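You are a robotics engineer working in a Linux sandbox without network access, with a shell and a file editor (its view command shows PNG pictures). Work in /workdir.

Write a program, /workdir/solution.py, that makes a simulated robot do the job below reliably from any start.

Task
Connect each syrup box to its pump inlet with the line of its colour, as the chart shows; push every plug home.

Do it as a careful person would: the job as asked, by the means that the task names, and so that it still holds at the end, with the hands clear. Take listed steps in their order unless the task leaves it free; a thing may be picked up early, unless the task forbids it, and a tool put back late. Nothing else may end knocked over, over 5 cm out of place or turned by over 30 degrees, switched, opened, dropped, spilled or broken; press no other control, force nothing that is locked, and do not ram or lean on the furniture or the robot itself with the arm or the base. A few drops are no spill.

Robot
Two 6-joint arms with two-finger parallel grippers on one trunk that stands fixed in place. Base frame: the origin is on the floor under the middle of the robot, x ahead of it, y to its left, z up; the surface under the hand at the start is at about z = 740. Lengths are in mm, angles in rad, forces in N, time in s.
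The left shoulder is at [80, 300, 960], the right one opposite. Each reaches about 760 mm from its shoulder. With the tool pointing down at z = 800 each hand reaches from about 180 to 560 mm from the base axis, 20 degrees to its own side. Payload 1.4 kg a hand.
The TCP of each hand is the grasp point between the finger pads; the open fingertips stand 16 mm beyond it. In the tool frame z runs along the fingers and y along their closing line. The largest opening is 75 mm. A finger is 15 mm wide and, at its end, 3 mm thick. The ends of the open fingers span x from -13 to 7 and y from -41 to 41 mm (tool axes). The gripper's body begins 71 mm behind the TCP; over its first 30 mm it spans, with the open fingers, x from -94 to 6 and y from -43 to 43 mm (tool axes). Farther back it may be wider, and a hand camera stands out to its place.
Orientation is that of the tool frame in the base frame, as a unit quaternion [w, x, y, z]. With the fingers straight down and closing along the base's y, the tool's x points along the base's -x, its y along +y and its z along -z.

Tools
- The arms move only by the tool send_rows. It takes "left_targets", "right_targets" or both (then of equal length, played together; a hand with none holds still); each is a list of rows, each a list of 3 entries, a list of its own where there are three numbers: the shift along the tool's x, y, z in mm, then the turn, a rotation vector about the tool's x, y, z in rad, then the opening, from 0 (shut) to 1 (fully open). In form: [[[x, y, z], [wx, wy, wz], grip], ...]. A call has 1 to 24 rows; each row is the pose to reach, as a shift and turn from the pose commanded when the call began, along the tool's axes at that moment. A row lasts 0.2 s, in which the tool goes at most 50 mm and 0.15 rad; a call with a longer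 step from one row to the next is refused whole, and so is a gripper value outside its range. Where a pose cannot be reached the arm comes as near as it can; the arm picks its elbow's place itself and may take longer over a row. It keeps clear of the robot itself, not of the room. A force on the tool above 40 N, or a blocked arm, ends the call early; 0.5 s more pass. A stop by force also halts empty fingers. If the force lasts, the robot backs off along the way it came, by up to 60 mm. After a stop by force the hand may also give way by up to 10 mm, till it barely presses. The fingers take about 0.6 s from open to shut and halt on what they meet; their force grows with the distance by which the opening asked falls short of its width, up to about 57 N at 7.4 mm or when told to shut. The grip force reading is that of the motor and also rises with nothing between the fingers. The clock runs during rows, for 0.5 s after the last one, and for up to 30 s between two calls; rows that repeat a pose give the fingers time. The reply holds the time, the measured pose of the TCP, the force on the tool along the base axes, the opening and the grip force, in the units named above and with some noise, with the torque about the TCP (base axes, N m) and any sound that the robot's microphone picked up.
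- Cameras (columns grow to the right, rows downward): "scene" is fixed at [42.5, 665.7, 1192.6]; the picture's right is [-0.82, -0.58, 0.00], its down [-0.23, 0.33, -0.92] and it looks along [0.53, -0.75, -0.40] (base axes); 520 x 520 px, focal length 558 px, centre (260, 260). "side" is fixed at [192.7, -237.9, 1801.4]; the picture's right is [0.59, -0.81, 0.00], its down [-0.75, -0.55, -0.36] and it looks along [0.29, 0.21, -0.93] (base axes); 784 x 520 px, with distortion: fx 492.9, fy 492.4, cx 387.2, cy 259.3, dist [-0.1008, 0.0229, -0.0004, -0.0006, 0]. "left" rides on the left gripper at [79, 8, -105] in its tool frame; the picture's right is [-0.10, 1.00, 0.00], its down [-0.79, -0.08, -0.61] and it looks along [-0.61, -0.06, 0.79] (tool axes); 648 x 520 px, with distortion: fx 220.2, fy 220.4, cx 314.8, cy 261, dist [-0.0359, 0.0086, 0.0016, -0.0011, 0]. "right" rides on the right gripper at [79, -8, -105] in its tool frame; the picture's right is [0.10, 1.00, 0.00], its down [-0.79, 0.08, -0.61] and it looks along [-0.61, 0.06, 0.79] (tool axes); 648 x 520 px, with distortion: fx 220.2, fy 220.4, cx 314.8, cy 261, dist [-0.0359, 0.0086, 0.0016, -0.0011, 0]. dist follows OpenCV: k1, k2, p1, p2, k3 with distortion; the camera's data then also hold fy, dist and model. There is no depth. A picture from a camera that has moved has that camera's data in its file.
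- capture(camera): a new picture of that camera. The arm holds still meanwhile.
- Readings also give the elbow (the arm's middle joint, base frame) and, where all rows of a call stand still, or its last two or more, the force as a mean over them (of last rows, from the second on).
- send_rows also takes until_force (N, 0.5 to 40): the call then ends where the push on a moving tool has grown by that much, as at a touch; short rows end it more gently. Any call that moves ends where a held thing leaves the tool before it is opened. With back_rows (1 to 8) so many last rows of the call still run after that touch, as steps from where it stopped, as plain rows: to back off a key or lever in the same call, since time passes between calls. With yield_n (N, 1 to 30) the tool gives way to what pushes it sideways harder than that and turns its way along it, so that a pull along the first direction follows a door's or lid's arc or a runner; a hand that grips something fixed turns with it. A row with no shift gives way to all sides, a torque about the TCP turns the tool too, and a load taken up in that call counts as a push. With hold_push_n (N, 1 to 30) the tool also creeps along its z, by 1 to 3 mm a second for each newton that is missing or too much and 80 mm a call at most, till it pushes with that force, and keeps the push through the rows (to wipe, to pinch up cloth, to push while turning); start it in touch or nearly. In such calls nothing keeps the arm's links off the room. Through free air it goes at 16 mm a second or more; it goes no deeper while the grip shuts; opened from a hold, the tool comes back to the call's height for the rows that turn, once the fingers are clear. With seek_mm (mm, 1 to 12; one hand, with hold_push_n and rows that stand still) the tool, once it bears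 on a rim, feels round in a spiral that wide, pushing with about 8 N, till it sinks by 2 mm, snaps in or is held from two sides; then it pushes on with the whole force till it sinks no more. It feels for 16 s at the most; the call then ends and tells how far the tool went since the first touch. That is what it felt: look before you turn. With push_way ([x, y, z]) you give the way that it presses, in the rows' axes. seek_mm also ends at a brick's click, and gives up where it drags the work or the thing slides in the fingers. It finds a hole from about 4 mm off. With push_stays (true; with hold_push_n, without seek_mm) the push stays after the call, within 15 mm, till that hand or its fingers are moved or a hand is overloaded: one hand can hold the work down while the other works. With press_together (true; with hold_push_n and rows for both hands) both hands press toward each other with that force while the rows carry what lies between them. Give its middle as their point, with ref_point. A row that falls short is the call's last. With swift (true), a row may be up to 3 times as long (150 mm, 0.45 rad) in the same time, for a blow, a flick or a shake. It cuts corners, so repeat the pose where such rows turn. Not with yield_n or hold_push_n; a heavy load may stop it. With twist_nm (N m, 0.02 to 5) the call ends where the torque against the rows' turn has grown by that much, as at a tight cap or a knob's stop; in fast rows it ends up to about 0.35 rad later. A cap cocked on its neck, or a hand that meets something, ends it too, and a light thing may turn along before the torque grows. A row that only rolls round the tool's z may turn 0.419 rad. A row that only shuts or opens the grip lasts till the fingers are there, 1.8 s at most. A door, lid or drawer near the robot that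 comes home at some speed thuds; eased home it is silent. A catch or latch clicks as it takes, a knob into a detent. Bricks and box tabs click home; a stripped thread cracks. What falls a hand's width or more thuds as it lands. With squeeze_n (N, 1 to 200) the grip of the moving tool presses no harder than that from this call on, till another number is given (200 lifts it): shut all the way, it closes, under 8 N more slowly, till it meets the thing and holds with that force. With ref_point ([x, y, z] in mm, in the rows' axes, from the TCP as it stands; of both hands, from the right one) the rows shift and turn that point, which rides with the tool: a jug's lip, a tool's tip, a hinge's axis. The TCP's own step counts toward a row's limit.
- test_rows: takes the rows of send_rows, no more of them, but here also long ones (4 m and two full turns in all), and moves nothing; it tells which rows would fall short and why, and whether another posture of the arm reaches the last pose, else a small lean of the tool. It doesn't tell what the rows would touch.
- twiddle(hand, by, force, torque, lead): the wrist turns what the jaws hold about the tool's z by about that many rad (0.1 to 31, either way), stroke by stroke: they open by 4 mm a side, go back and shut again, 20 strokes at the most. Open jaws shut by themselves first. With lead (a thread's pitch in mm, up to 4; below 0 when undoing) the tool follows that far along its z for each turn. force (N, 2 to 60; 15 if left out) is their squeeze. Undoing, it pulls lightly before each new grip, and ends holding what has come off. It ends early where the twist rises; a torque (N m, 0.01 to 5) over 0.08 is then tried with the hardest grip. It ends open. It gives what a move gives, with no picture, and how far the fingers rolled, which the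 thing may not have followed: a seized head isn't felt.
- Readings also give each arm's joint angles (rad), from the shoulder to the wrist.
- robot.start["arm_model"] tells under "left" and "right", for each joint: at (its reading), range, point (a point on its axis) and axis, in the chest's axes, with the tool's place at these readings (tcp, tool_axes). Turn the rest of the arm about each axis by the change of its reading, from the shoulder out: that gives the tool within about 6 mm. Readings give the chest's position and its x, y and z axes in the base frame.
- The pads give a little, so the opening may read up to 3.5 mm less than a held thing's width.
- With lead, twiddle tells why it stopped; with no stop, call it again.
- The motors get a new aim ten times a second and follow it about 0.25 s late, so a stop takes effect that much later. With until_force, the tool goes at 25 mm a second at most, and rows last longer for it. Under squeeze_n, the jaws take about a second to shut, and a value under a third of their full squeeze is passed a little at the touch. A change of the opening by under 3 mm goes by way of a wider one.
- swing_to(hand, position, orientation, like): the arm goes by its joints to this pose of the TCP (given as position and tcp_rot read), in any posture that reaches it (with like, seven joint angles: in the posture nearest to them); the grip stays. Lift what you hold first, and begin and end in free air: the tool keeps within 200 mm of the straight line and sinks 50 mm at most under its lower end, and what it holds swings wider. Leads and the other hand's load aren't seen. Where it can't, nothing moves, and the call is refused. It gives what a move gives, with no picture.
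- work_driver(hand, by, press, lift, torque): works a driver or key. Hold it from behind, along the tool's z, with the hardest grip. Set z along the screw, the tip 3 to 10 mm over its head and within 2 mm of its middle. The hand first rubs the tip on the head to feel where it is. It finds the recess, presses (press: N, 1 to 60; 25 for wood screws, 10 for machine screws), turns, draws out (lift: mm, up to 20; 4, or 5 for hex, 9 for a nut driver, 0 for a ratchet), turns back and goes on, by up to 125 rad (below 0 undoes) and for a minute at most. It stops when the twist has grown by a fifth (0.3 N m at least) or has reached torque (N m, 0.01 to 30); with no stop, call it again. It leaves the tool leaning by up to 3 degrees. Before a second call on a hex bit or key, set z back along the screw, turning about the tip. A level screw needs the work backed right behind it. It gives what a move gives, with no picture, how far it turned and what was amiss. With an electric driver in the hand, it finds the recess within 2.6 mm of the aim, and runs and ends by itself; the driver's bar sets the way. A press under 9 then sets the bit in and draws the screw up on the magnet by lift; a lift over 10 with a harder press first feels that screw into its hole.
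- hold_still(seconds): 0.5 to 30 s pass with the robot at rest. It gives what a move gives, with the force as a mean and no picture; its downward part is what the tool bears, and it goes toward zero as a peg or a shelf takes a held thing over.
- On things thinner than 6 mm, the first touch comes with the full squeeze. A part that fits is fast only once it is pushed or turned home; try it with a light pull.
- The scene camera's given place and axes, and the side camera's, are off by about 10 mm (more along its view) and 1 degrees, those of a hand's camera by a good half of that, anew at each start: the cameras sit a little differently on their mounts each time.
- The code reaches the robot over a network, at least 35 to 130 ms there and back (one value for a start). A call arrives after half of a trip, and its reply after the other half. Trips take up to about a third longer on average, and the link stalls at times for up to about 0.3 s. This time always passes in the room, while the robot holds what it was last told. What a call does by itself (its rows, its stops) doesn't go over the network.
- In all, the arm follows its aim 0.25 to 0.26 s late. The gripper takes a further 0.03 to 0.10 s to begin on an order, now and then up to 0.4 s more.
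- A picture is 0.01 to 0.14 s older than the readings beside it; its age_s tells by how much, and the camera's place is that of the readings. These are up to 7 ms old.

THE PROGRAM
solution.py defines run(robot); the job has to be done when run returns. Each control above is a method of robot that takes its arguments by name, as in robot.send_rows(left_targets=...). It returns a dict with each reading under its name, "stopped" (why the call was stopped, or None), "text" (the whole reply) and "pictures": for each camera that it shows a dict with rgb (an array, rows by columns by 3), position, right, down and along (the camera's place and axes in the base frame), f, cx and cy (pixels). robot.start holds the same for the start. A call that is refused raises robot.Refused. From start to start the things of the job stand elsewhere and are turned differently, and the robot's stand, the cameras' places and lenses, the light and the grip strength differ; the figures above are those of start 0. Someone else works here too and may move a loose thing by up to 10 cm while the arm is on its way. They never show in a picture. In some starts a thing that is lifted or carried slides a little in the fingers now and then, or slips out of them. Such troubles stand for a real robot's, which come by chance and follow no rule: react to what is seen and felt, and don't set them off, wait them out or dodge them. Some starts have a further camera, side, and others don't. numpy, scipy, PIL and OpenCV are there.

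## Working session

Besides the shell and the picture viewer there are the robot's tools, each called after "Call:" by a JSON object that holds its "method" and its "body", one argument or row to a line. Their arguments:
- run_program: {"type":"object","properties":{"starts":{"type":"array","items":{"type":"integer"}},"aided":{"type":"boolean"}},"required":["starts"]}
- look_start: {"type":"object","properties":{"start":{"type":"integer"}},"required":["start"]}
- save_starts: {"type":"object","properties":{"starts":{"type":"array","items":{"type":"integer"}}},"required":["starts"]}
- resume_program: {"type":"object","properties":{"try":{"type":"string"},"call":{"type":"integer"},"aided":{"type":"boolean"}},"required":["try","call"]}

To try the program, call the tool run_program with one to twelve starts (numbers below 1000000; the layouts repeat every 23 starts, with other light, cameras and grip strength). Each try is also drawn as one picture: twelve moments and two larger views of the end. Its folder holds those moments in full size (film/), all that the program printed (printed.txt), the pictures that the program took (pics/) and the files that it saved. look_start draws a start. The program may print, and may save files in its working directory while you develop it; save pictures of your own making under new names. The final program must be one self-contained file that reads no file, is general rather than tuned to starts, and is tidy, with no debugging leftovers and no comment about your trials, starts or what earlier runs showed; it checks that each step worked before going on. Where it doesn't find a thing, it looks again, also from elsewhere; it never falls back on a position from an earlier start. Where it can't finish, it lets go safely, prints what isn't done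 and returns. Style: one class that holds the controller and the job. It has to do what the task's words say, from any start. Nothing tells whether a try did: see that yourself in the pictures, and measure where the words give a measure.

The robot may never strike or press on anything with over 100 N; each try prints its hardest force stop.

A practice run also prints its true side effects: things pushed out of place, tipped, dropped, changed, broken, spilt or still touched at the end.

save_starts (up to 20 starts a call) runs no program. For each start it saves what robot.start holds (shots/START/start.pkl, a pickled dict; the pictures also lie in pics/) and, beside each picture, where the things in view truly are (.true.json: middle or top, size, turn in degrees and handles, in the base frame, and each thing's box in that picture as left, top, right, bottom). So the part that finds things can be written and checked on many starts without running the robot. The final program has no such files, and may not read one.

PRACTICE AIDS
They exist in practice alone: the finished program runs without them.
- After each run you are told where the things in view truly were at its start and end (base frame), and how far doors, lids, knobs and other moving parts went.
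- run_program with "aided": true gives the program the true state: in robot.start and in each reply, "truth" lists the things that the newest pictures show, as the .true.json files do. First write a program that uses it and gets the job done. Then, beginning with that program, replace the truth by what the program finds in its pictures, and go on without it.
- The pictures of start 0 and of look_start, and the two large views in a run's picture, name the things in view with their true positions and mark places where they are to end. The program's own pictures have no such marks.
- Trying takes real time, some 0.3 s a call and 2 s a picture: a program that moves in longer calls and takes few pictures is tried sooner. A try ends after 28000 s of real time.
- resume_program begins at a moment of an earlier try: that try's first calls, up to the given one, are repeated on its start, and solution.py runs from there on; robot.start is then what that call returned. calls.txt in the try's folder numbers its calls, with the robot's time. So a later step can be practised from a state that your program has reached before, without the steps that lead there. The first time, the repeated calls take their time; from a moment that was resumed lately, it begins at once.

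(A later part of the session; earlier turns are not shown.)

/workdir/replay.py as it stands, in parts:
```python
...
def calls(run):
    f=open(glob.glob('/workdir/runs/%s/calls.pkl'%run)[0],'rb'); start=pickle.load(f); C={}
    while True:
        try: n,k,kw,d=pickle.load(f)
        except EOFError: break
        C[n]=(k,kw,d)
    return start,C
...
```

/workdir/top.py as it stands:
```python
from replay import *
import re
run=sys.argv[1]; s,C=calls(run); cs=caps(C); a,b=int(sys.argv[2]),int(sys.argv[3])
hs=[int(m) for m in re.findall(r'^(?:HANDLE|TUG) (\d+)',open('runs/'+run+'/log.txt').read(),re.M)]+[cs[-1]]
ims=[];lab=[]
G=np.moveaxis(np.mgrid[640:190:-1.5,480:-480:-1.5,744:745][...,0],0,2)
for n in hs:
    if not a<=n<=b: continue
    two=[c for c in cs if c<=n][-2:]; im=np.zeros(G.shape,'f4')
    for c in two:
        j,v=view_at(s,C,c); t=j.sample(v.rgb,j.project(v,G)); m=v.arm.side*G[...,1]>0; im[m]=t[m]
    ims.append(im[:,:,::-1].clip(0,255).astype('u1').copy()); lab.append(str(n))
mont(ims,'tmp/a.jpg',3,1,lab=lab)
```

View /workdir/tmp/a.jpg

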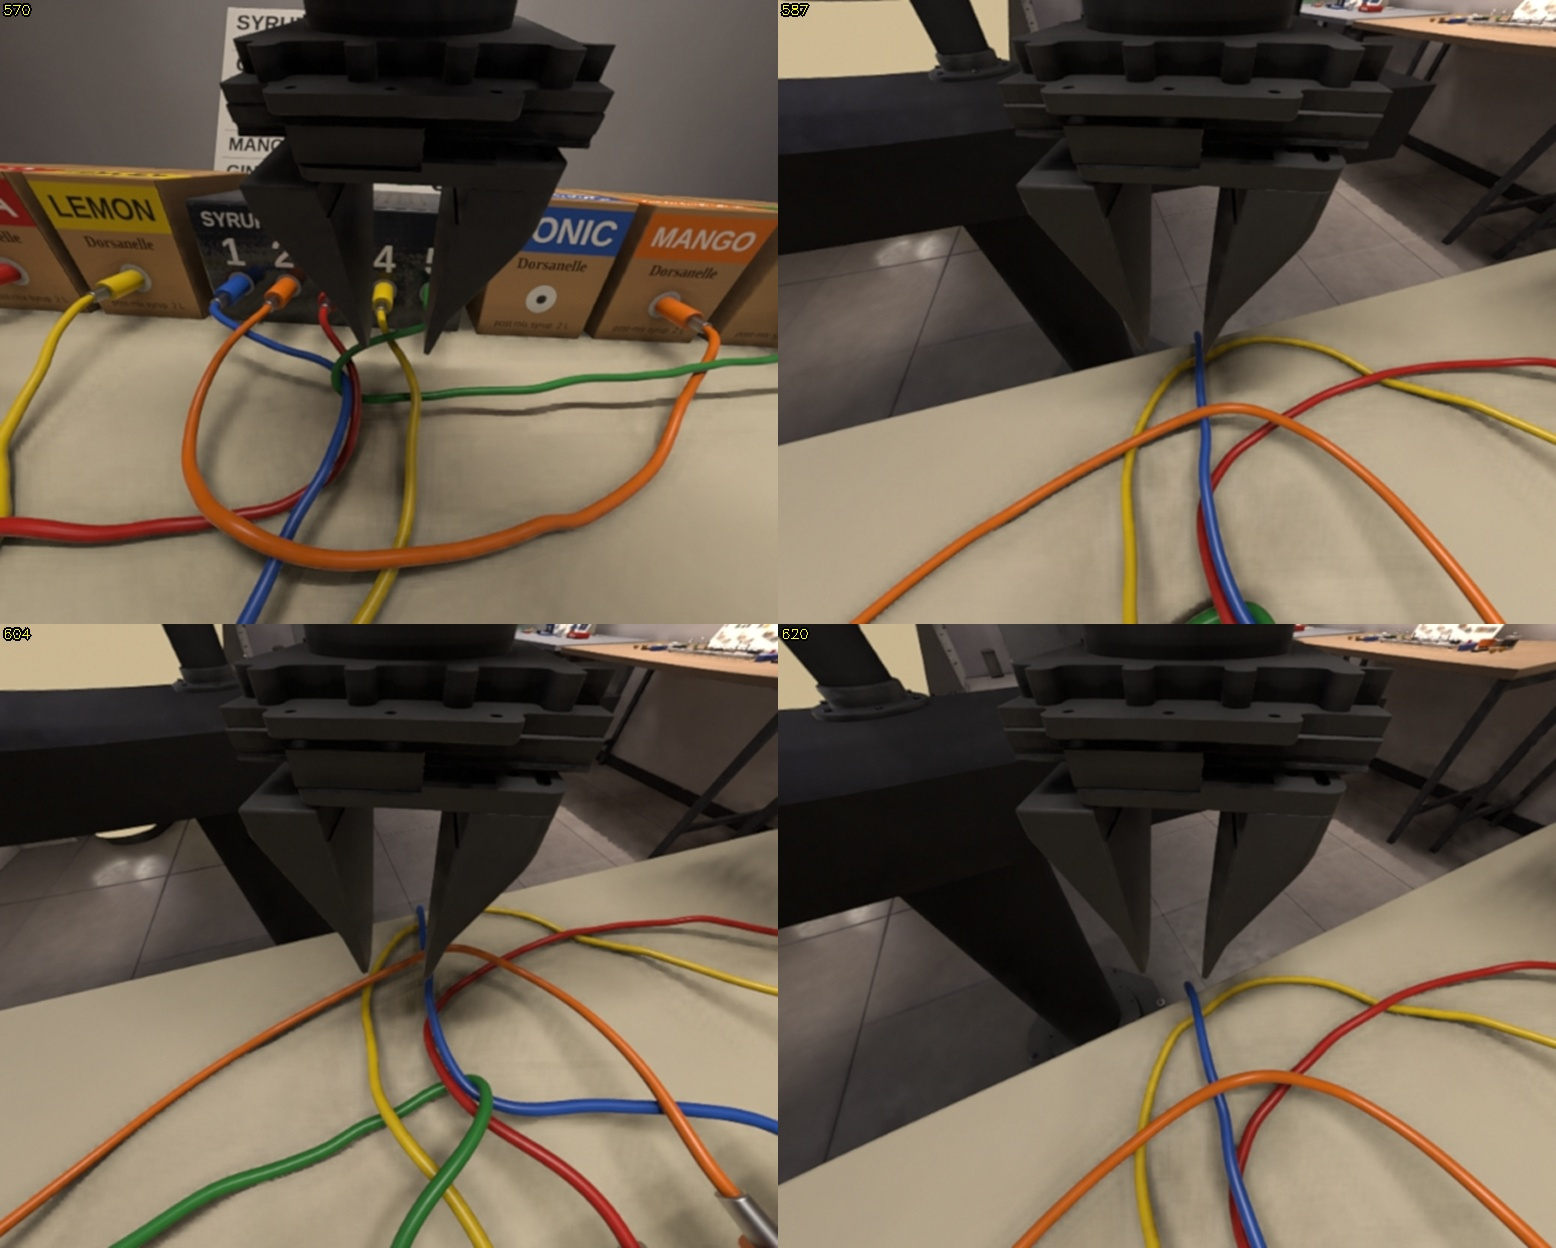

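```bash
cd /workdir && grep -vE "^\s+(F |hard|peck|gap|hold|astray|cover|\?)|present|look_for|~" runs/030_start6918/log.txt | cut -c1-170 | head -150; python3 top.py 030_start6918 0 620
```

```text
[[480.0, 323.0, -0.0], [483.0, 193.0, -2.0], [470.0, -202.0, -2.0], [466.0, -326.0, -2.0], [448.0, -459.0, -12.0], [477.0, -4.0, -2.0]] {'red': np.int64(2), 'yellow': np.
HANDLE 49 79.5 blue pump ('left', 1, 42) lean0 sk-26 o39 direct 0.9
#55 STOPPED stopped in row 1 (left hand): the force on the tool passed its limit at 40 N (the readings are from after the stop); the commanded pose is now the measured on
  clasp 58 ('left', 1, 42) lean0 sk-26 o39 direct 0.9 -3.0 [-0.55 -1.39  4.19] width 16.5
 DONE 79
HANDLE 84 128.2 orange pump ('left', 1, 42) lean-10 sk0 o33 direct 0.3
  clasp 90 ('left', 1, 42) lean-10 sk0 o33 direct 0.3 -3.0 [1.7  0.16 3.06] width 16.2
 DONE 114
HANDLE 119 181.7 yellow pump ('right', 1, 42) lean10 sk0 o33 direct 0.3
  clasp 125 ('right', 1, 42) lean10 sk0 o33 direct 0.3 -3.0 [ 1.91 -0.37  3.78] width 16.5
 DONE 151
HANDLE 156 238.7 red pump ('right', 1, 42) lean0 sk0 o33 direct 0.0
  clasp 162 ('right', 1, 42) lean0 sk0 o33 direct 0.0 -3.0 [-0.48  0.51  3.59] width 16.5
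 DONE 191
HANDLE 196 300.4 green pump ('left', 1, 42) lean0 sk0 o33 direct 0.0
  clasp 203 ('left', 1, 42) lean0 sk0 o33 direct 0.0 -3.0 [-0.78 -0.88  2.6 ] width 16.4
 DONE 230
HANDLE 235 362.5 blue blue ('right', 1, 42) lean0 sk0 o33 direct 0.0
#241 STOPPED stopped in row 1 (right hand): the force on the tool passed its limit at 40 N (the readings are from after the stop); the commanded pose is now the measured 
#243 STOPPED stopped (right hand): the held thing left the tool; the commanded pose is now the measured one
  clasp 244 ('right', 1, 42) lean0 sk0 o33 direct 0.0 -3.0 [0.84 2.87 6.96] width 16.6
#267 STOPPED stopped in row 6 (right hand): the arm was blocked; the commanded pose is now the measured one
 DONE 273
HANDLE 278 421.5 orange orange ('right', 1, 42) lean0 sk0 o33 direct 0.0
  clasp 284 ('right', 1, 42) lean0 sk0 o33 direct 0.0 -3.0 [0.96 2.05 3.57] width 16.7
#299 STOPPED stopped in row 1 (right hand): the arm was blocked; the commanded pose is now the measured one
#302 STOPPED stopped in row 8 (right hand): the arm was blocked; the commanded pose is now the measured one
 DONE 308
HANDLE 313 472.0 yellow yellow ('left', 1, 42) lean-20 sk0 o26 direct 1.2
  clasp 319 ('left', 1, 42) lean-20 sk0 o26 direct 1.2 -3.0 [-0.51  0.89  4.24] width 16.5
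#336 STOPPED stopped in row 6 (left hand): the arm was blocked; the commanded pose is now the measured one
 DONE 342
HANDLE 347 522.1 red red ('left', 1, 42) lean0 sk-26 o39 direct 0.9
  clasp 353 ('left', 1, 42) lean0 sk-26 o39 direct 0.9 -3.0 [-2.19 -1.1   3.82] width 16.4
#374 STOPPED stopped in row 1 (left hand): the arm was blocked; the commanded pose is now the measured one
#391 STOPPED stopped in row 1 (left hand): the arm was blocked; the commanded pose is now the measured one
#424 STOPPED stopped in row 1 (left hand): the arm was blocked; the commanded pose is now the measured one
#431 STOPPED stopped in row 1 (left hand): the arm was blocked; the commanded pose is now the measured one
 INSERT FAILED 435
 set_down 435 None 16.6
HANDLE 443 660.9 red red ('left', 1, 42) lean0 sk0 o33 direct 0.0
  hoses 19.0
  clasp 449 ('left', 1, 42) lean0 sk0 o26 direct 0.0 -3.0 [-1.2   0.74  3.42] width 17.0
#470 STOPPED stopped in row 6 (left hand): the arm was blocked; the commanded pose is now the measured one
 DONE 476
TUG 489 green [210.6  225.95 749.05] (array([242., 108., 740.]), 'right', 0.0, 0)
  hose -10 0.78
TUG 516 green [210. 136. 740.] (array([244., 106., 740.]), 'right', 0.0, 0)
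  hose 0 0.0
TUG 530 green [210.29 226.79 749.04] (array([306., 124., 740.]), 'left', 0.0, 0)
  hose 21 0.36
TUG 549 green [208. 142. 740.] (array([344., 118., 740.]), 'left', 0.0, 0)
  hose 3 0.86
  width 3.3 [   4.66 -110.     30.  ]
  held back [  2.33   0.   135.  ] [ 11.   -15.94  -8.87]
TUG 577 green [212. 136. 740.] (array([284., 108., 740.]), 'left', 0.0, 0)
  hose 21 0.13
TUG 588 green [218.25 228.83 749.05] (array([344.,  92., 740.]), 'left', 0.0, 0)
  hose -2 0.86
  width 2.6 [  -0.05 -110.     30.  ]
  held back [-0.01  0.   97.5 ] [ 10.02 -12.01  -6.74]
TUG 614 green [214. 244. 740.] (array([294., 102., 740.]), 'left', 0.0, 0)
  hose 0 0.0
TUG 629 green [212.61 247.1  748.97] (array([310., 122., 740.]), 'left', 0.0, 0)
  hose 0 0.0
TUG 644 green [220.73 246.98 748.95] (array([240., 104., 740.]), 'right', 0.0, 0)
  hose -21 0.76
TUG 670 green [210. 144. 740.] (array([340., 118., 740.]), 'left', 0.0, 0)
  hose 2 0.75
  width 2.5 [   6.96 -110.     30.  ]
  held back [  2.61   0.   116.25] [  9.15 -16.24 -10.53]
TUG 693 green [210.33 230.17 749.04] (array([294., 102., 740.]), 'left', 0.0, 0)
  hose 0 0.0
TUG 712 green [206. 194. 740.] (array([304., 126., 740.]), 'left', 0.0, 0)
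  hose 0 0.0
TUG 723 green [214. 244. 740.] (array([342.,  92., 740.]), 'left', 0.0, 0)
  hose -10 0.84
  width 4.0 [  -5.79 -110.     30.  ]
  held back [ -2.9   0.  135. ] [  7.3  -12.42 -11.84]
TUG 751 green [220.41 241.77 748.95] (array([242., 100., 740.]), 'right', 0.0, 0)
  hose -19 0.81
TUG 777 green [210. 188. 740.] (array([340., 118., 740.]), 'left', 0.0, 0)
  hose 4 0.79
  width 4.2 [   8.62 -110.     30.  ]
  held back [  4.31   0.   135.  ] [  8.44 -14.   -10.26]
TUG 805 green [210. 190. 740.] (array([302., 128., 740.]), 'left', 0.0, 0)
  hose 21 0.28
TUG 820 green [212. 190. 740.] (array([286., 106., 740.]), 'left', 0.0, 0)
  hose 0 0.0
TUG 831 green [ 207.8  -124.23  749.06] (array([342.,  80., 740.]), 'right', 0.0, 0)
  hose -18 0.82
TUG 855 green [210. 188. 740.] (array([242., 104., 740.]), 'right', 0.0, 0)
  hose -13 0.58
TUG 874 green [208.49 228.51 749.04] (array([342.,  92., 740.]), 'left', 0.0, 0)
  hose -5 0.91
  width 2.2 [  -3.29 -110.     30.  ]
  held back [-0.82  0.   97.5 ] [ 11.53 -12.63  -8.48]
TUG 904 green [210. 196. 740.] (array([364.,  68., 740.]), 'left', 0.4, 0)
  hose -11 0.79
  width 2.2 [ -27.34 -110.     30.  ]
  held back [-6.83  0.   97.5 ] [  4.54 -16.32  -5.19]
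TUG 926 green [214. 248. 740.] (array([376.,  40., 740.]), 'left', 0.4, 0)
  hose -17 0.82
  width 4.3 [ -44.22 -110.     30.  ]
  held back [-27.64   0.   153.75] [ -9.73  -5.02 -17.97]
HANDLE 947 1492.4 green green ('right', 1, 42) lean-10 sk-26 o39 direct 2.1
 PICK FAILED
END 1507.8 [('green', 'green')]
```

View /workdir/tmp/a.jpg

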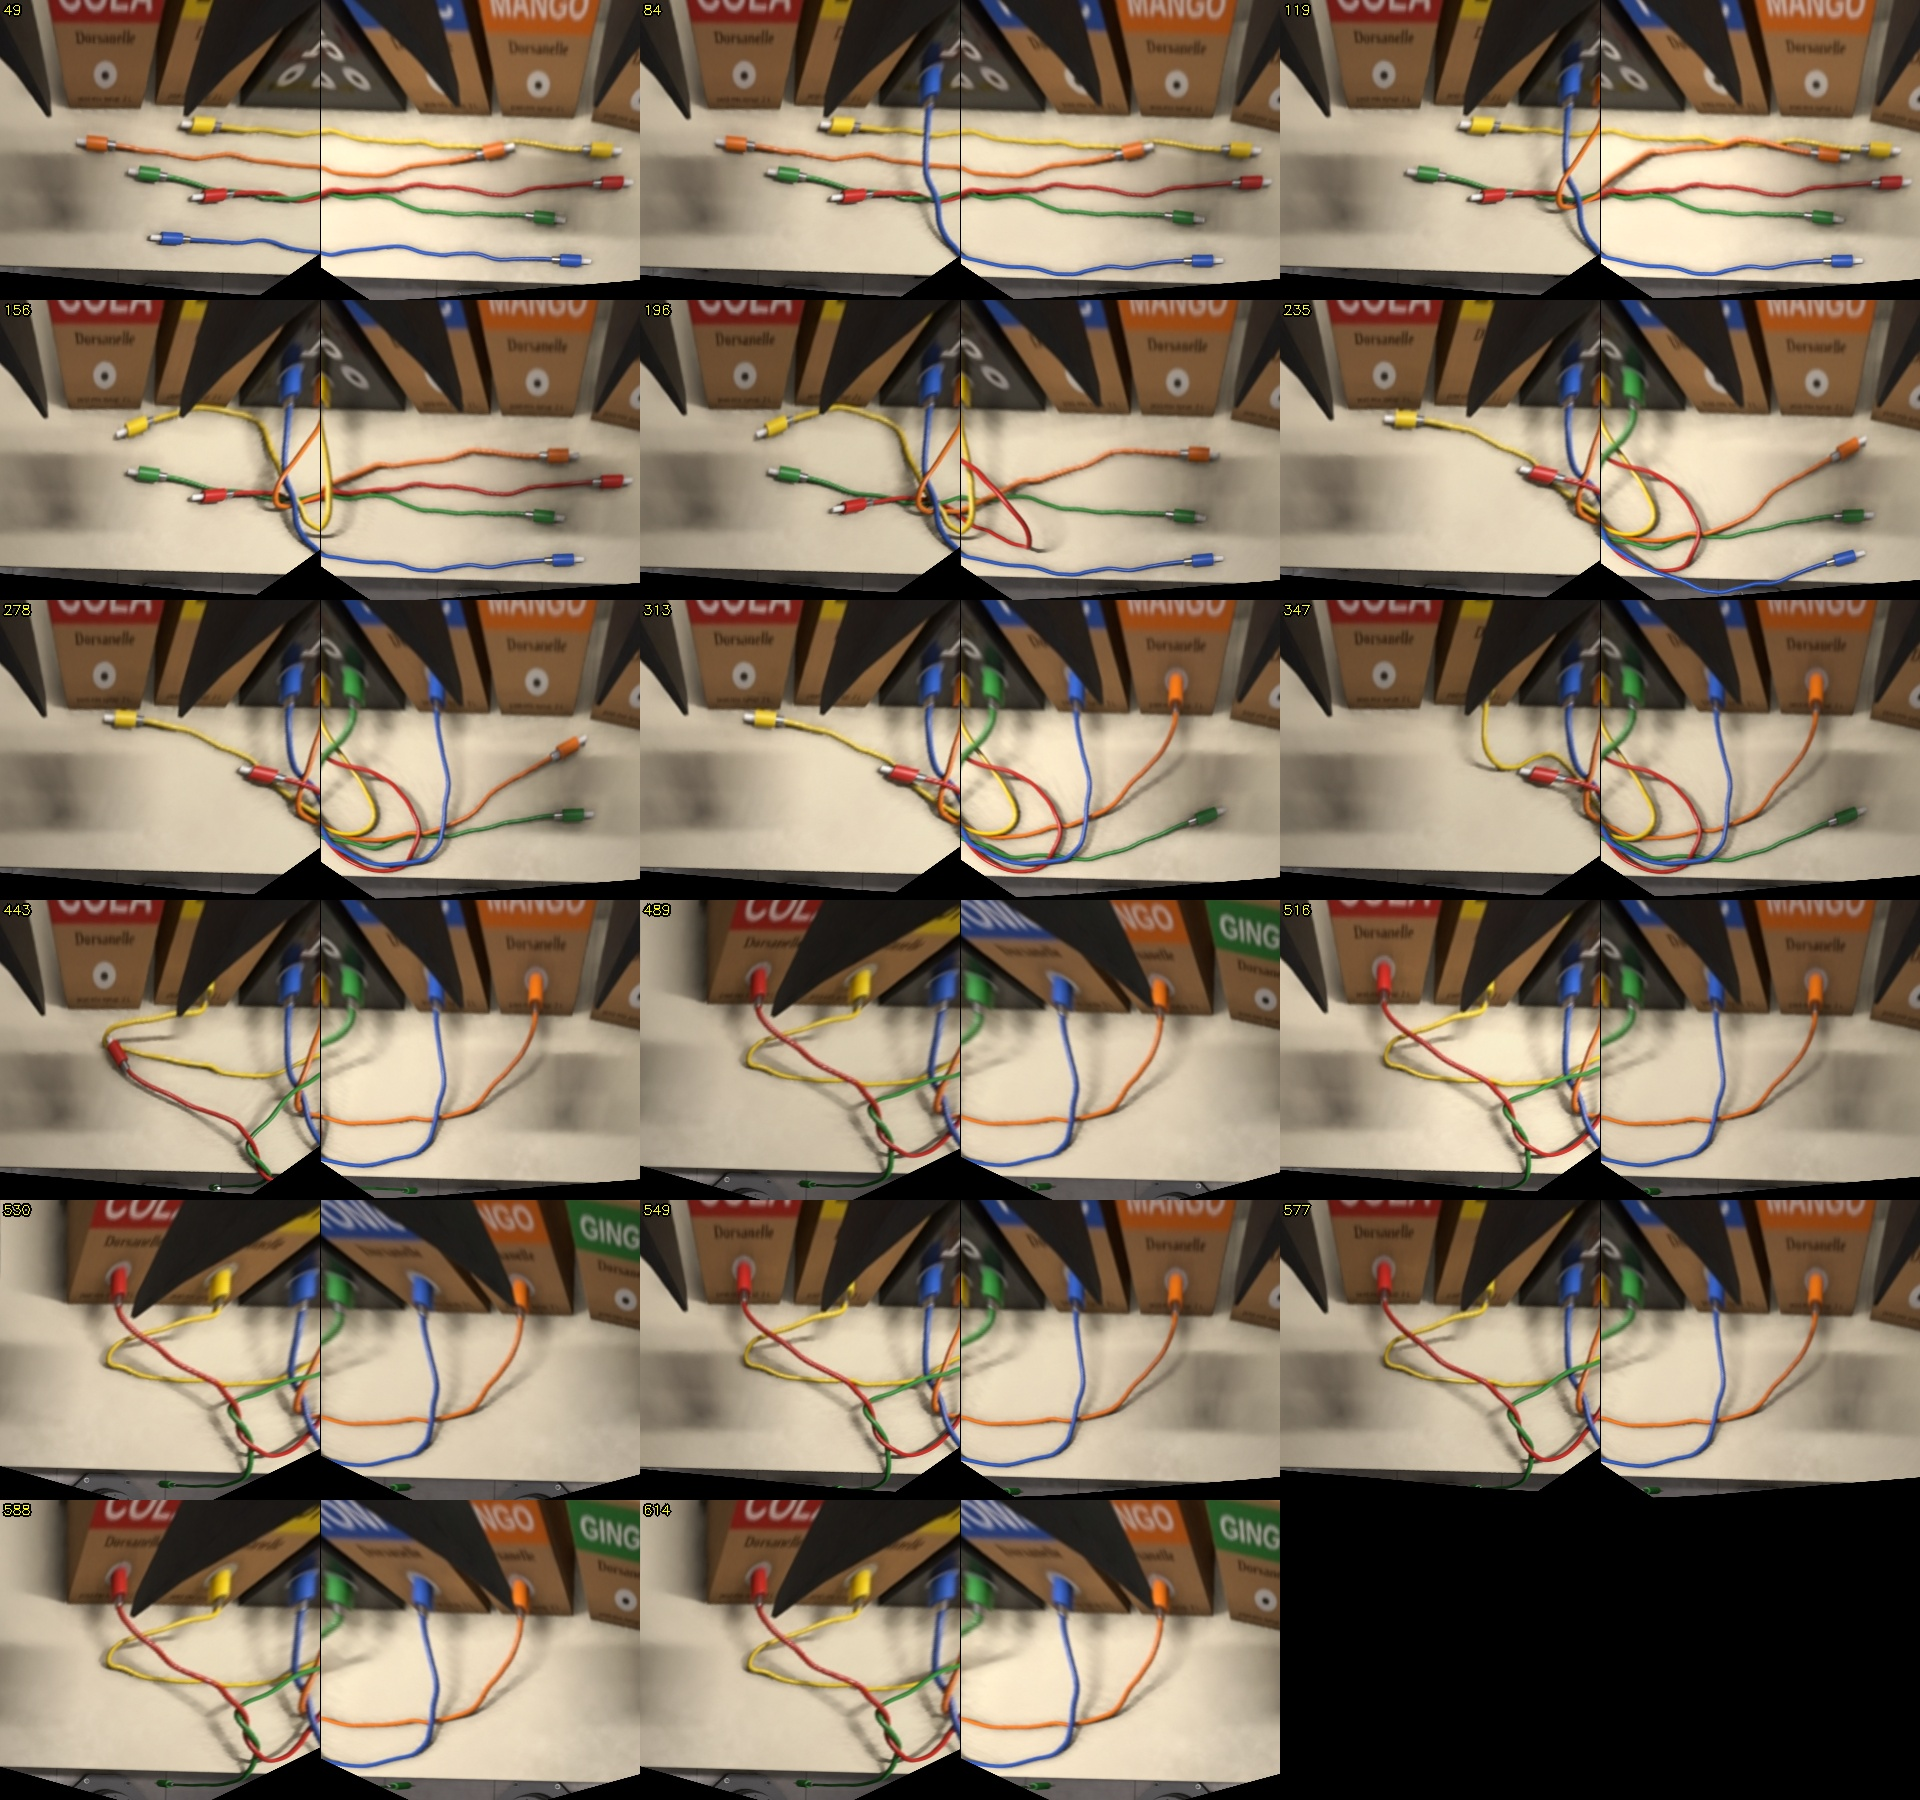

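```bash
cd /workdir && for d in runs/0{16,18,19,20,21,22,23,24,25,26,27,28,29,30}*; do n=$(grep -c "^TUG" $d/log.txt); [ $n -gt 0 ] && echo "$d tugs $n $(tail -1 $d/log.txt | cut -c1-80) :: $(grep '^TUG' $d/log.txt | head -3 | awk '{print $2,$3,$4,$5,$6}' | tr '\n' ';')"; done; sed -n 1,140p parts/2vision.py
```

```text
runs/016_start11 tugs 6 END 1120.9 [('red', 'pump'), ('yellow', 'pump'), ('blue', 'blue'), ('blue', 'pum :: 264 yellow [452.05 299.18 749.01];351 yellow [ 477.82 -139.25;548 blue [406.59 119.98 748.95];
runs/016_start13 tugs 1 END 840.4 [] :: 510 yellow [379.18 243.03 748.9;
runs/016_start17 tugs 1 END 873.9 [] :: 547 red [376.21 -99.84 748.82];
runs/016_start22 tugs 2 END 933.5 [] :: 444 orange [ 398.51 -227.49;558 green [ 319.51 -139.84;
runs/016_start23 tugs 3 END 1157.1 [('green', 'pump')] :: 462 green [450. 52. 740.];481 green [452. 52. 740.];508 green [347.26 24.36 748.85];
runs/016_start27 tugs 2 END 798.4 [('yellow', 'yellow')] :: 312 yellow [441.58 154.27 748.95];471 red [326.39 62.18 748.89];
runs/016_start33 tugs 1 END 759.0 [] :: 385 yellow [465.58 232.63 748.92];
runs/018_start40 tugs 1 END 555.6 [] :: 234 yellow [518.86 373.58 748.96];
runs/019_start35 tugs 1 END 599.1 [] :: 346 yellow [478.28 194.39 749.01];
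runs/019_start64 tugs 21 END 1335.1 [('yellow', 'yellow')] :: 381 yellow [428.69 64.94 748.93];396 yellow [437.39 45.11 748.87];475 yellow [436.79 44.77 748.83];
runs/020_start73 tugs 1 END 642.1 [] :: 369 yellow [455.63 263.35 748.95];
runs/023_start48 tugs 6 END 1044.6 [] :: 340 yellow [534.06 254.29 748.95];477 red [521.86 128.52 749.02];484 red [522.41 129.43 749.02];
runs/023_start61 tugs 5 END 1311.7 [('green', 'green')] :: 572 green [350.83 78.43 749.;623 green [235.11 30.79 749.04];650 green [239.33 15.28 748.94];
runs/023_start66 tugs 1 END 650.4 [] :: 270 yellow [517.98 422.05 749.;
runs/023_start79 tugs 1 END 769.5 [] :: 421 yellow [469.76 230.98 748.95];
runs/024_start61 tugs 6 END 856.6 [('green', 'green')] :: 454 green [230. 120. 740.];470 green [231.83 19.42 749.04];500 green [224. 166. 740.];
runs/025_start61 tugs 4 END 936.5 [('green', 'green')] :: 458 green [222. 168. 740.];535 green [228. 176. 740.];574 green [ 222. -130.;
runs/026_start61 tugs 1 END 882.1 [] :: 458 green [222. 168. 740.];
runs/027_start2448 tugs 1 END 659.7 [] :: 394 yellow [493.48 265.09 748.73];
runs/027_start2497 tugs 1 END 654.9 [] :: 355 yellow [477.63 295.51 749.01];
runs/027_start2523 tugs 1 END 711.8 [] :: 333 yellow [513.33 445.8 748.99];
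runs/027_start2572 tugs 23 END 1479.9 [('red', 'red')] :: 443 red [460.92 71.6 748.96];487 red [462.3 86.14 748.87];530 red [ 348. -126.;
runs/029_start4623 tugs 1 END 841.1 [] :: 460 green [ 525.94 -355.73;
runs/029_start4647 tugs 14 END 1540.7 [('green', 'green')] :: 448 green [ 512.01 -159.03;456 green [ 511.99 -159.23;490 green [ 522.2 -125.81;
runs/029_start4827 tugs 1 END 626.3 [] :: 249 yellow [517.68 412.27 748.94];
runs/030_start6902 tugs 1 END 712.6 [] :: 260 yellow [520.08 366.65 748.96];
runs/030_start6914 tugs 1 END 807.1 [] :: 334 red [281.21 -56.4 749.;
runs/030_start6915 tugs 6 END 844.4 [] :: 394 orange [ 486.77 -258.83;401 orange [ 487.31 -258.85;488 orange [ 487.34 -258.61;
runs/030_start6918 tugs 22 END 1507.8 [('green', 'green')] :: 489 green [210.6 225.95 749.05];516 green [210. 136. 740.];530 green [210.29 226.79 749.04];
runs/030_start6924 tugs 4 END 986.8 [('blue', 'blue')] :: 567 blue [268. -96. 740.];583 blue [270. -96. 740.];600 blue [270. -96. 740.];
    # ---------------------------------------------------------------- pictures

    def snap(self, arm):
        """A new picture from a hand camera, turned upright, with its colour maps."""
        picture = self.robot.capture(camera=arm.name)["pictures"][arm.name]
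        rgb = np.asarray(picture["rgb"])[::-1, ::-1].astype(np.float32)
        size = np.array(rgb.shape[1::-1])
        view = Record(
            arm=arm, joints=arm.joints, opening=self.reading[arm.name + "_opening"], size=size,
            focal=np.array([picture["f"], picture.get("fy", picture["f"])]),
            centre=size - 1 - np.array([picture["cx"], picture["cy"]]),
            lens=np.array(picture.get("dist", np.zeros(5))) * [1, 1, -1, -1, 1])
        self.place_camera(view)
        self.mask_view(view)
        if arm.gains is None:
            arm.gains = self.balance(view, rgb)
        view.rgb = rgb * arm.gains
        view.maps = self.colour_maps(view.rgb, np.clip((rgb[..., 0] - 238) / 14, 0, 1))
        return view

    def balance(self, view, rgb):
        """A camera's gains that give the table under its hand a standard colour."""
        spots = np.mgrid[0:150:5, -150:150:5, 0:1].reshape(3, -1).T + [*view.tool[0][:2], TABLE]
        colours = self.sample(rgb, self.project(view, spots)) + 1
        unclipped = colours[colours[:, 0] <= max(240, np.percentile(colours[:, 0], 20))]
        tint = np.median(unclipped / unclipped[:, 2:], axis=0)
        return np.float32(TABLE_COLOUR / (tint * np.percentile(colours[:, 2], 75)))

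    @staticmethod
    def colour_maps(rgb, glare):
        """How well each pixel fits each colour, from 0 to 1."""
        def above(excess, blur):
            return np.clip(excess / blur + 0.5, 0, 1)

        smooth = cv2.GaussianBlur(rgb, (0, 0), 0.6)
        hue, saturation, value = cv2.split(cv2.cvtColor(smooth, cv2.COLOR_RGB2HSV))
        maps = {}
        for colour, (middle, tolerance, least) in COLOURS.items():
            if colour in ("orange", "yellow"):  # overexposure turns them greener
                middle, tolerance = middle + 5 * glare, tolerance + 4 * glare
            if colour == "orange":  # where it is as dim as cardboard it has to be purer
                least = np.clip(least + (200 - value) / 220, least, 0.73)
            maps[colour] = (above(tolerance - np.abs((hue - middle + 180) % 360 - 180), 3)
                            * above(saturation - least, 0.1) * above(value - 25, 15))
        near = np.ones((9, 9))
        grey = maps["grey"] = smooth.min(axis=2)
        maps["pale"] = np.log((grey + 12) ** 2 / (value + 12))
        maps["white"] = above(0.36 - saturation, 0.12)
        maps["bright"] = above(grey / (cv2.dilate(grey, near) + 1) - 0.7, 0.3)
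        maps["dark"] = above(0.68 - value / (cv2.dilate(value, near) + 1), 0.3)
        return maps

    def place_camera(self, view):
        arm = view.arm
        mount = self.state[arm.slot][7:]
        position, turn, view.pivots, view.hinges = self.forward(
            arm, view.joints + self.offsets(arm, view.joints))
        view.tool = position, turn
        view.eye = position + turn @ (arm.camera[0] + mount[:3])
        view.axes = turn @ self.turn(mount[3:]) @ arm.camera[1]

    @staticmethod
    def project(view, points):
        """Pixels of points; those out of sight fall outside the picture."""
        local = (points - view.eye) @ view.axes
        depth = np.maximum(local[..., 2], 0.4 * np.hypot(local[..., 0], local[..., 1]) + 1e-6)
        x, y = local[..., 0] / depth, local[..., 1] / depth
        k1, k2, p1, p2, k3 = view.lens
        r = x * x + y * y
        gain = 1 + r * (k1 + r * (k2 + r * k3))
        bent = np.stack([x * gain + 2 * p1 * x * y + p2 * (r + 2 * x * x),
                         y * gain + 2 * p2 * x * y + p1 * (r + 2 * y * y)], -1)
        return bent * view.focal + view.centre

    @staticmethod
    def rays(view, pixels):
        bent = (np.reshape(pixels, (-1, 1, 2)) - view.centre) / view.focal
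        flat = cv2.undistortPoints(bent, np.eye(3), view.lens).reshape(-1, 2)
        return np.c_[flat, np.ones(len(flat))] @ view.axes.T

    def on_level(self, view, pixels, height):
        rays = self.rays(view, pixels)
        return view.eye + rays * (height - view.eye[2]) / np.minimum(rays[:, 2:], -1e-3)

    @staticmethod
    def sample(image, pixels, outside=0.0):
        shape = pixels.shape[:-1]
        values = cv2.remap(image, pixels.reshape(shape[0], -1, 2).astype(np.float32), None,
                           cv2.INTER_LINEAR, borderValue=(outside,) * 3)
        return values.reshape(shape + image.shape[2:])

    @staticmethod
    def finger_outline(opening, side):
        """A finger's outer edge, its end and its inner front edge, in the tool frame."""
        lines = ([(5.7, 2.8, 15), (5.7, 7.55, -11.5), (5.7, 20.4, -42)],
                 [(5.2, 0.4, 16), (5.2, 1.4, 16)],
                 [(-16.1, 0.2, 5), (-50.4, 2.2, -35)])
        return [(np.array(line) + Y * opening / 2) * [1, side, 1] for line in lines]

    def cover(self, view, solids):
        """The pixels that convex solids cover, each given by its corners."""
        mask = np.zeros(view.size[::-1], np.float32)
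        for corners in solids:
            if np.max((corners - view.eye) @ view.axes[:, 2]) > 30:
                pixels = np.rint(self.project(view, corners)).astype(np.int32)
                cv2.fillConvexPoly(mask, cv2.convexHull(pixels), 1.0)
        return mask

    def plug_corners(self, centre, axis):
        aside = self.unit(np.cross(Z, axis))
        spokes = SPOKES[:, 1:] @ [aside, np.cross(axis, aside)]
        return centre + np.vstack([along * axis + radius * spokes for along, radius in (
            (BARREL_END, BARREL_RADIUS), (-BARREL_END, BARREL_RADIUS), (FERRULE_END - 10, 3))])

    def mask_view(self, view):
        """Notes the pixels that the camera's own gripper covers, and plugs off the table."""
        position, turn = view.tool
        parts = [np.array(list(itertools.product((-90, 8), (-46, 46), (-62, -190))), float)]
        for side in (1, -1):
            root = np.array([(8, 31, -62), (8, 31, -78), (8, 2, -62), (-90, 2, -71),
                             (-90, 28, -71), (5.7, 0, 16), (-8, 0, 13), (5.7, 7.5, -11.5)])
            outer, end, inner = self.finger_outline(view.opening, side)
            parts += [(root + Y * view.opening / 2) * [1, side, 1],
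                      np.vstack([outer[:2], end, inner])]
        hand = self.cover(view, [position + part @ turn.T for part in parts])
        plugs = [self.seat(port) for port in self.ports if port.done]
        if view.arm.held:
            plugs.append((position + turn @ view.arm.held.centre, turn @ view.arm.held.axis))
        raised = self.cover(view, [self.plug_corners(*plug) for plug in plugs])
        view.hand = cv2.dilate(hand, np.ones((5, 5)))
        view.hidden = np.maximum(view.hand, cv2.dilate(raised, np.ones((3, 3))))

    def in_sight(self, view, points, mask):
        return self.sample(mask, self.project(view, points), 1.0) < 0.5

    def find_edges(self, view, inside, points, along, outward, reach):
        """Looks across a model outline for the place where the map called inside ends.

        Gives the pixels found, the outline's normals in the picture, and which are sure.
        """
```

```bash
cd /workdir && cat parts/3plugs.py; cat e14.py; python3 - <<'EOF'
from replay import *
s,C=calls('030_start6918')
print(np.array(s['arm_model']['left']['range']))
EOF
```

```text
    # ------------------------------------------------------------------- plugs

    def barrel_outline(self, view, centre, axis):
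        """Points of a barrel's silhouette, with the directions along and out of it."""
        sight = view.eye - centre
        ahead = sight @ axis
        up = self.unit(sight - ahead * axis)
        aside = np.cross(axis, up)
        graze = np.arccos(min(BARREL_RADIUS / max(sight @ up, 1e-6), 1.0))
        angles = (np.arange(40) - 19.5) * np.pi / 20
        spokes = np.outer(np.cos(angles), up) + np.outer(np.sin(angles), aside)
        facing = np.abs(angles) < graze
        rows = []
        for end in (1, -1):
            lid_shown = end * ahead > BARREL_END
            for spoke in spokes[facing != lid_shown]:
                rows.append([end * BARREL_END * axis + BARREL_RADIUS * spoke,
                             np.cross(axis, spoke), spoke + end * axis])
        for side in (1, -1):
            spoke = np.cos(graze) * up + side * np.sin(graze) * aside
            for along in np.linspace(2 - BARREL_END, BARREL_END - 2, 9):
                rows.append([along * axis + BARREL_RADIUS * spoke, axis, spoke])
        points, along, outward = np.transpose(rows, (1, 0, 2))
        return centre + points, along, outward

    def barrel_shown(self, view, centre, axis, points):
        """Which outline points neither the fingers nor the plug's thin ends cover."""
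        position, turn = view.tool
        free = self.in_sight(view, points, view.hand)
        free |= (points - position) @ turn[:, 0] > TIP[0] + 1
        rays = self.unit(points - view.eye)
        toward = np.sign((view.eye - centre) @ axis)
        for along in (17, 21, 25, 29):
            spot = centre + toward * along * axis - view.eye
            free &= np.linalg.norm(np.cross(rays, spot), axis=1) > 6.2
        return free

    def fit_plug(self, view, colour, centre, axis, doubt):
        """Fits a plug's barrel to a picture, from a guess.

        doubt tells how far the guess may be off: along the axis, aside and upward,
        then in heading and in pitch. The result's fit is the share of the outline seen.
        """
        aside = self.unit(np.cross(Z, axis))
        frame = np.array([axis, aside, np.cross(axis, aside)])
        change, stiffness = np.zeros(5), np.diag(np.array(doubt, float) ** -2)
        plug = Record(colour=colour, centre=centre, axis=axis)
        for reach in (6, 5, 4, 3, 2, 1.5, 1.5):
            points, along, outward = self.barrel_outline(view, plug.centre, plug.axis)
            found, normals, sure = self.find_edges(view, colour, points, along, outward, reach)
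            shown = self.barrel_shown(view, plug.centre, plug.axis, points)
            misfit, rates = self.misfit(view, points, found, normals)
            rates = rates @ frame.T
            table = np.c_[rates, rates[:, 1:] * ((points - plug.centre) @ plug.axis)[:, None]]
            table[:, 3:] -= rates[:, :1] * ((points - plug.centre) @ frame[1:].T)
            weighted = table.T * (sure & shown) / (1 + (2 * misfit / reach) ** 2) ** 2 / 0.4 ** 2
            change -= np.linalg.solve(weighted @ table + stiffness,
                                      weighted @ misfit + stiffness @ change)
            plug.centre = centre + change[:3] @ frame
            plug.axis = self.unit(axis + change[3:] @ frame[1:])
        plug.fit = np.sum(sure & shown & (np.abs(misfit) < 0.7)) / max(shown.sum(), 20)
        return plug

    def plug_at(self, view, port):
        """The best fit of a plug that sticks in a port, home or not."""
        centre, axis = self.seat(port)
        return max((self.fit_plug(view, port.colour, centre - out * axis, axis,
                                  (4, 1.5, 1, 0.04, 0.04)) for out in (2, 10)),
                   key=lambda plug: plug.fit)

    def map_table(self, view):
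        """Notes where each colour lies on the table, and what of the table is in sight."""
        solids = []
        for name in self.found:
            foot, axes = self.front(name)
            corners = np.array(list(itertools.product((0, 1), (-0.5, 0.5), (0.19, 1))))
            solids.append(foot + corners * SIZES[name] @ axes.T)
        view.blocked = np.maximum(view.hidden, self.cover(view, solids))
        view.loose = {colour: view.maps[colour] * (1 - view.blocked) for colour in COLOURS}

    def plug_scores(self, view, colour, centres, headings):
        """How like a lying plug the picture is at each centre and heading, up to about 1."""
        axes = self.level(headings)
        sight = self.unit(view.eye - centres.mean(axis=0))
        across = self.unit(np.cross(axes, sight))

        def seen(image, alongs, asides):
            offsets = (np.reshape(alongs, (-1, 1, 1, 1)) * axes
                       + np.reshape(asides, (-1, 1, 1)) * across)
            return self.sample(image, self.project(view, centres[:, None, None, None] + offsets))

        own = view.loose[colour]
        barrel = seen(own, (-12, -6, 0, 6, 12), (-6, 0, 6)).mean(axis=(1, 2))
        flanks = seen(own, (-12, -4, 4, 12), (-12.5, 12.5)).mean(axis=(1, 2))
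        necks = seen(own, (-26, -21, 21, 26), (-8, 8)).mean(axis=(1, 2))
        bare = sum(seen(own, (19 * end, 23 * end, 27 * end), 0).min(axis=(1, 2)) for end in (1, -1))
        hose = seen(own, (-34, -41, -48, -55), (-3, 0, 3)).max(axis=2).mean(axis=1)
        beyond = seen(own, (28, 34, 41, 48), (-3, 0, 3)).max(axis=2).mean(axis=1)
        nozzle, ferrule = (seen(view.maps["grey"], (20 * end, 25 * end), 0).mean(axis=(1, 2))
                           for end in (1, -1))
        return (0.7 * (barrel - flanks) - 0.2 * (necks + bare) + 0.22 * (hose - beyond)
                + 0.08 * np.tanh((nozzle - ferrule) / 40))

    def find_plugs(self, view, colour):
        """The plugs of a colour that lie on the table in a picture."""
        plugs = []
        for centre in self.blobs(view, view.loose[colour], BARREL_RADIUS)[:12]:
            headings = np.arange(0, 360, 10) * DEG
            for step in (3.0, 1.0):
                centres = centre + step * np.mgrid[-2:3, -2:3, 0:1].reshape(3, -1).T
                scores = self.plug_scores(view, colour, centres, headings)
                i, j = np.unravel_index(scores.argmax(), scores.shape)
                centre, headings = centres[i], headings[j] + np.arange(-8, 9, 2) * DEG
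            if scores.max() > 0.45:
                plug = self.fit_plug(view, colour, centre, self.level(headings[4]),
                                     (3, 3, 0.3, 0.06, 0.01))
                plug.quality = scores.max() + plug.fit / 2
                plug.distance = np.linalg.norm(centre - view.eye)
                plugs.append(plug)
        return plugs

def run(robot):
    r,j=restore(robot,'027_start2302',527)
    try:
        global TIME_LIMIT
        TIME_LIMIT=j.reading['clock']+260
        j.work()
    except Exception: log(traceback.format_exc())
    log('END',j.reading['clock'],[(p.colour,p.front) for p in j.ports if not p.done])
[[-2.58  3.02]
 [-1.54  2.06]
 [ 0.    0.  ]
 [ 0.03  3.05]
 [-1.54  1.54]
 [ 0.03  3.11]
 [-2.06  2.06]]
```

```bash
cd /workdir && for r in 023 024 025 026; do echo == $r; grep -E -A4 "^TUG" runs/${r}_start61/log.txt | grep -vE "\?|--" | cut -c1-140; done; diff <(sed -n '/def haul/,/def setbacks/p' tmp/parts023/5plan.py) <(sed -n '/def haul/,/def setbacks/p' parts/5plan.py) | head -30; python3 top.py 025_start61 0 700; cp tmp/a.jpg tmp/b.jpg;  python3 top.py 026_start61 0 700; python3 -c "
import cv2,numpy as np
a,b=cv2.imread('tmp/b.jpg'),cv2.imread('tmp/a.jpg'); cv2.imwrite('tmp/a.jpg',np.vstack([a,b]))"
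```

```text
== 023
TUG 572 green [350.83  78.43 749.  ] (array([342.,  12., 740.]), 'left', 0.0, 0)
  hose 0 0.0
HANDLE 579 914.1 green green ('right', -1, 10) lean0 sk0 o33 relay 4.3
 look_for 583 0.0 [(array([-67.15,  19.48,   0.04]), 172, np.float64(0.85), np.float64(0.31))]
TUG 623 green [235.11  30.79 749.04] (array([256., 104., 740.]), 'left', 0.0, 0)
  hose -2 0.79
  width 3.9 [135.92   0.     0.  ]
  held back 0.0 [  0.   0. -20.]
TUG 650 green [239.33  15.28 748.94] (array([236.,  72., 740.]), 'left', 0.0, 0)
  hose 0 0.0
HANDLE 662 1048.9 green green ('left', 1, 25) lean0 sk0 o33 relay 6.0
 look_for 665 1.0 []
TUG 674 green [298.9   62.38 748.99] (array([282.,  20., 740.]), 'left', 0.0, 0)
  hose 4 0.86
HANDLE 694 1101.9 green green ('left', 1, 10) lean0 sk0 o33 relay 3.8
 look_for 697 1.0 []
TUG 759 green [237.   216.16 749.06] (array([244., 134., 740.]), 'left', 0.0, 0)
  hose 12 0.51
HANDLE 774 1237.5 green green ('left', -1, 10) lean0 sk13 o35 relay 5.2
 look_for 777 0.9 []
== 024
TUG 454 green [230. 120. 740.] (array([240.,  74., 740.]), 'left', 0.0, 0)
  hose 12 0.67
TUG 470 green [231.83  19.42 749.04] (array([262.,  86., 740.]), 'right', 0.0, 0)
  hose -9 0.78
#475   ~ right hand out of reach, approached as far as the arm can: row 3 (row 3: the arm would meet the robot's body; short by 13.0 mm and 
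HANDLE 486 727.1 green green ('right', 1, 42) lean0 sk0 o33 direct 0.0
TUG 500 green [224. 166. 740.] (array([236., 114., 740.]), 'left', 0.0, 0)
  hose 12 0.51
HANDLE 511 769.2 green green ('right', -1, 25) lean0 sk0 o33 relay 4.0
 look_for 514 0.16 []
TUG 529 green [367.57  75.96 748.95] (array([354.,  -4., 740.]), 'left', 0.0, 0)
  hose 0 0.0
TUG 541 green [232.55  26.01 749.04] (array([238.,  72., 740.]), 'left', 0.0, 0)
  hose 0 0.0
TUG 553 green [234. 130. 740.] (array([302.,  90., 740.]), 'left', 0.0, 0)
  hose -6 0.84
  width 3.9 [127.19   0.     0.  ]
  held back 0.75 [-18.7    1.53   1.56]
END 856.6 [('green', 'green')]
== 025
TUG 458 green [222. 168. 740.] (array([268.,  94., 740.]), 'left', 0.0, 0)
  hose -6 0.84
  width 4.4 [  99.36 -100.     30.  ]
  held back [  55.64 -119.    170.  ] [-9.11 19.75  0.05]
TUG 535 green [228. 176. 740.] (array([272.,  68., 740.]), 'left', 0.0, 0)
  hose -17 0.72
  width 6.6 [  89.83 -100.     30.  ]
  held back [  50.3 -119.   170. ] [-8.18 20.85  2.02]
TUG 574 green [ 222. -130.  740.] (array([316., 102., 740.]), 'left', 0.0, 0)
  hose -7 0.77
  width 6.1 [  51.03 -100.     30.  ]
  held back [  0.     0.   132.22] [ 16.2  -12.56 -10.28]
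TUG 601 green [234. 226. 740.] (array([294.,  80., 740.]), 'left', 0.0, 0)
  hose 0 0.0
END 936.5 [('green', 'green')]
== 026
TUG 458 green [222. 168. 740.] (array([268.,  94., 740.]), 'left', 0.0, 0)
  hose -6 0.82
  width 4.2 [  99.34 -110.     30.  ]
HANDLE 503 746.4 green green ('left', 1, 25) lean0 sk0 o33 relay 3.5
0a1,12
>     def haul(self, pinch, end, port):
>         """Corners of the way, counted from a pinch, that brings a line's end into the open."""
>         middle = self.row() - 130
>         if self.row() - end[0] > EDGE:  # it hangs down, and is lifted over the other lines
>             aside = np.sign(self.seat(port)[0][1] - pinch[1]) * Y
>             top = (middle - pinch[0]) * X + 210 * Z
>             return [60 * Z, top, top + 180 * aside, top + 110 * aside - 180 * Z]
>         beyond_end = np.linalg.norm(pinch - end) > 130 or abs(middle - end[0]) < 45
>         goal = pinch + 60 * beyond_end * self.unit(pinch - end) + (middle - end[0]) * X
>         return [20 * Z, [np.clip(goal[0], middle - 70, middle + 60), goal[1], TABLE + 28] - pinch]
> 
>     def setbacks(self, plug, way=None):
```

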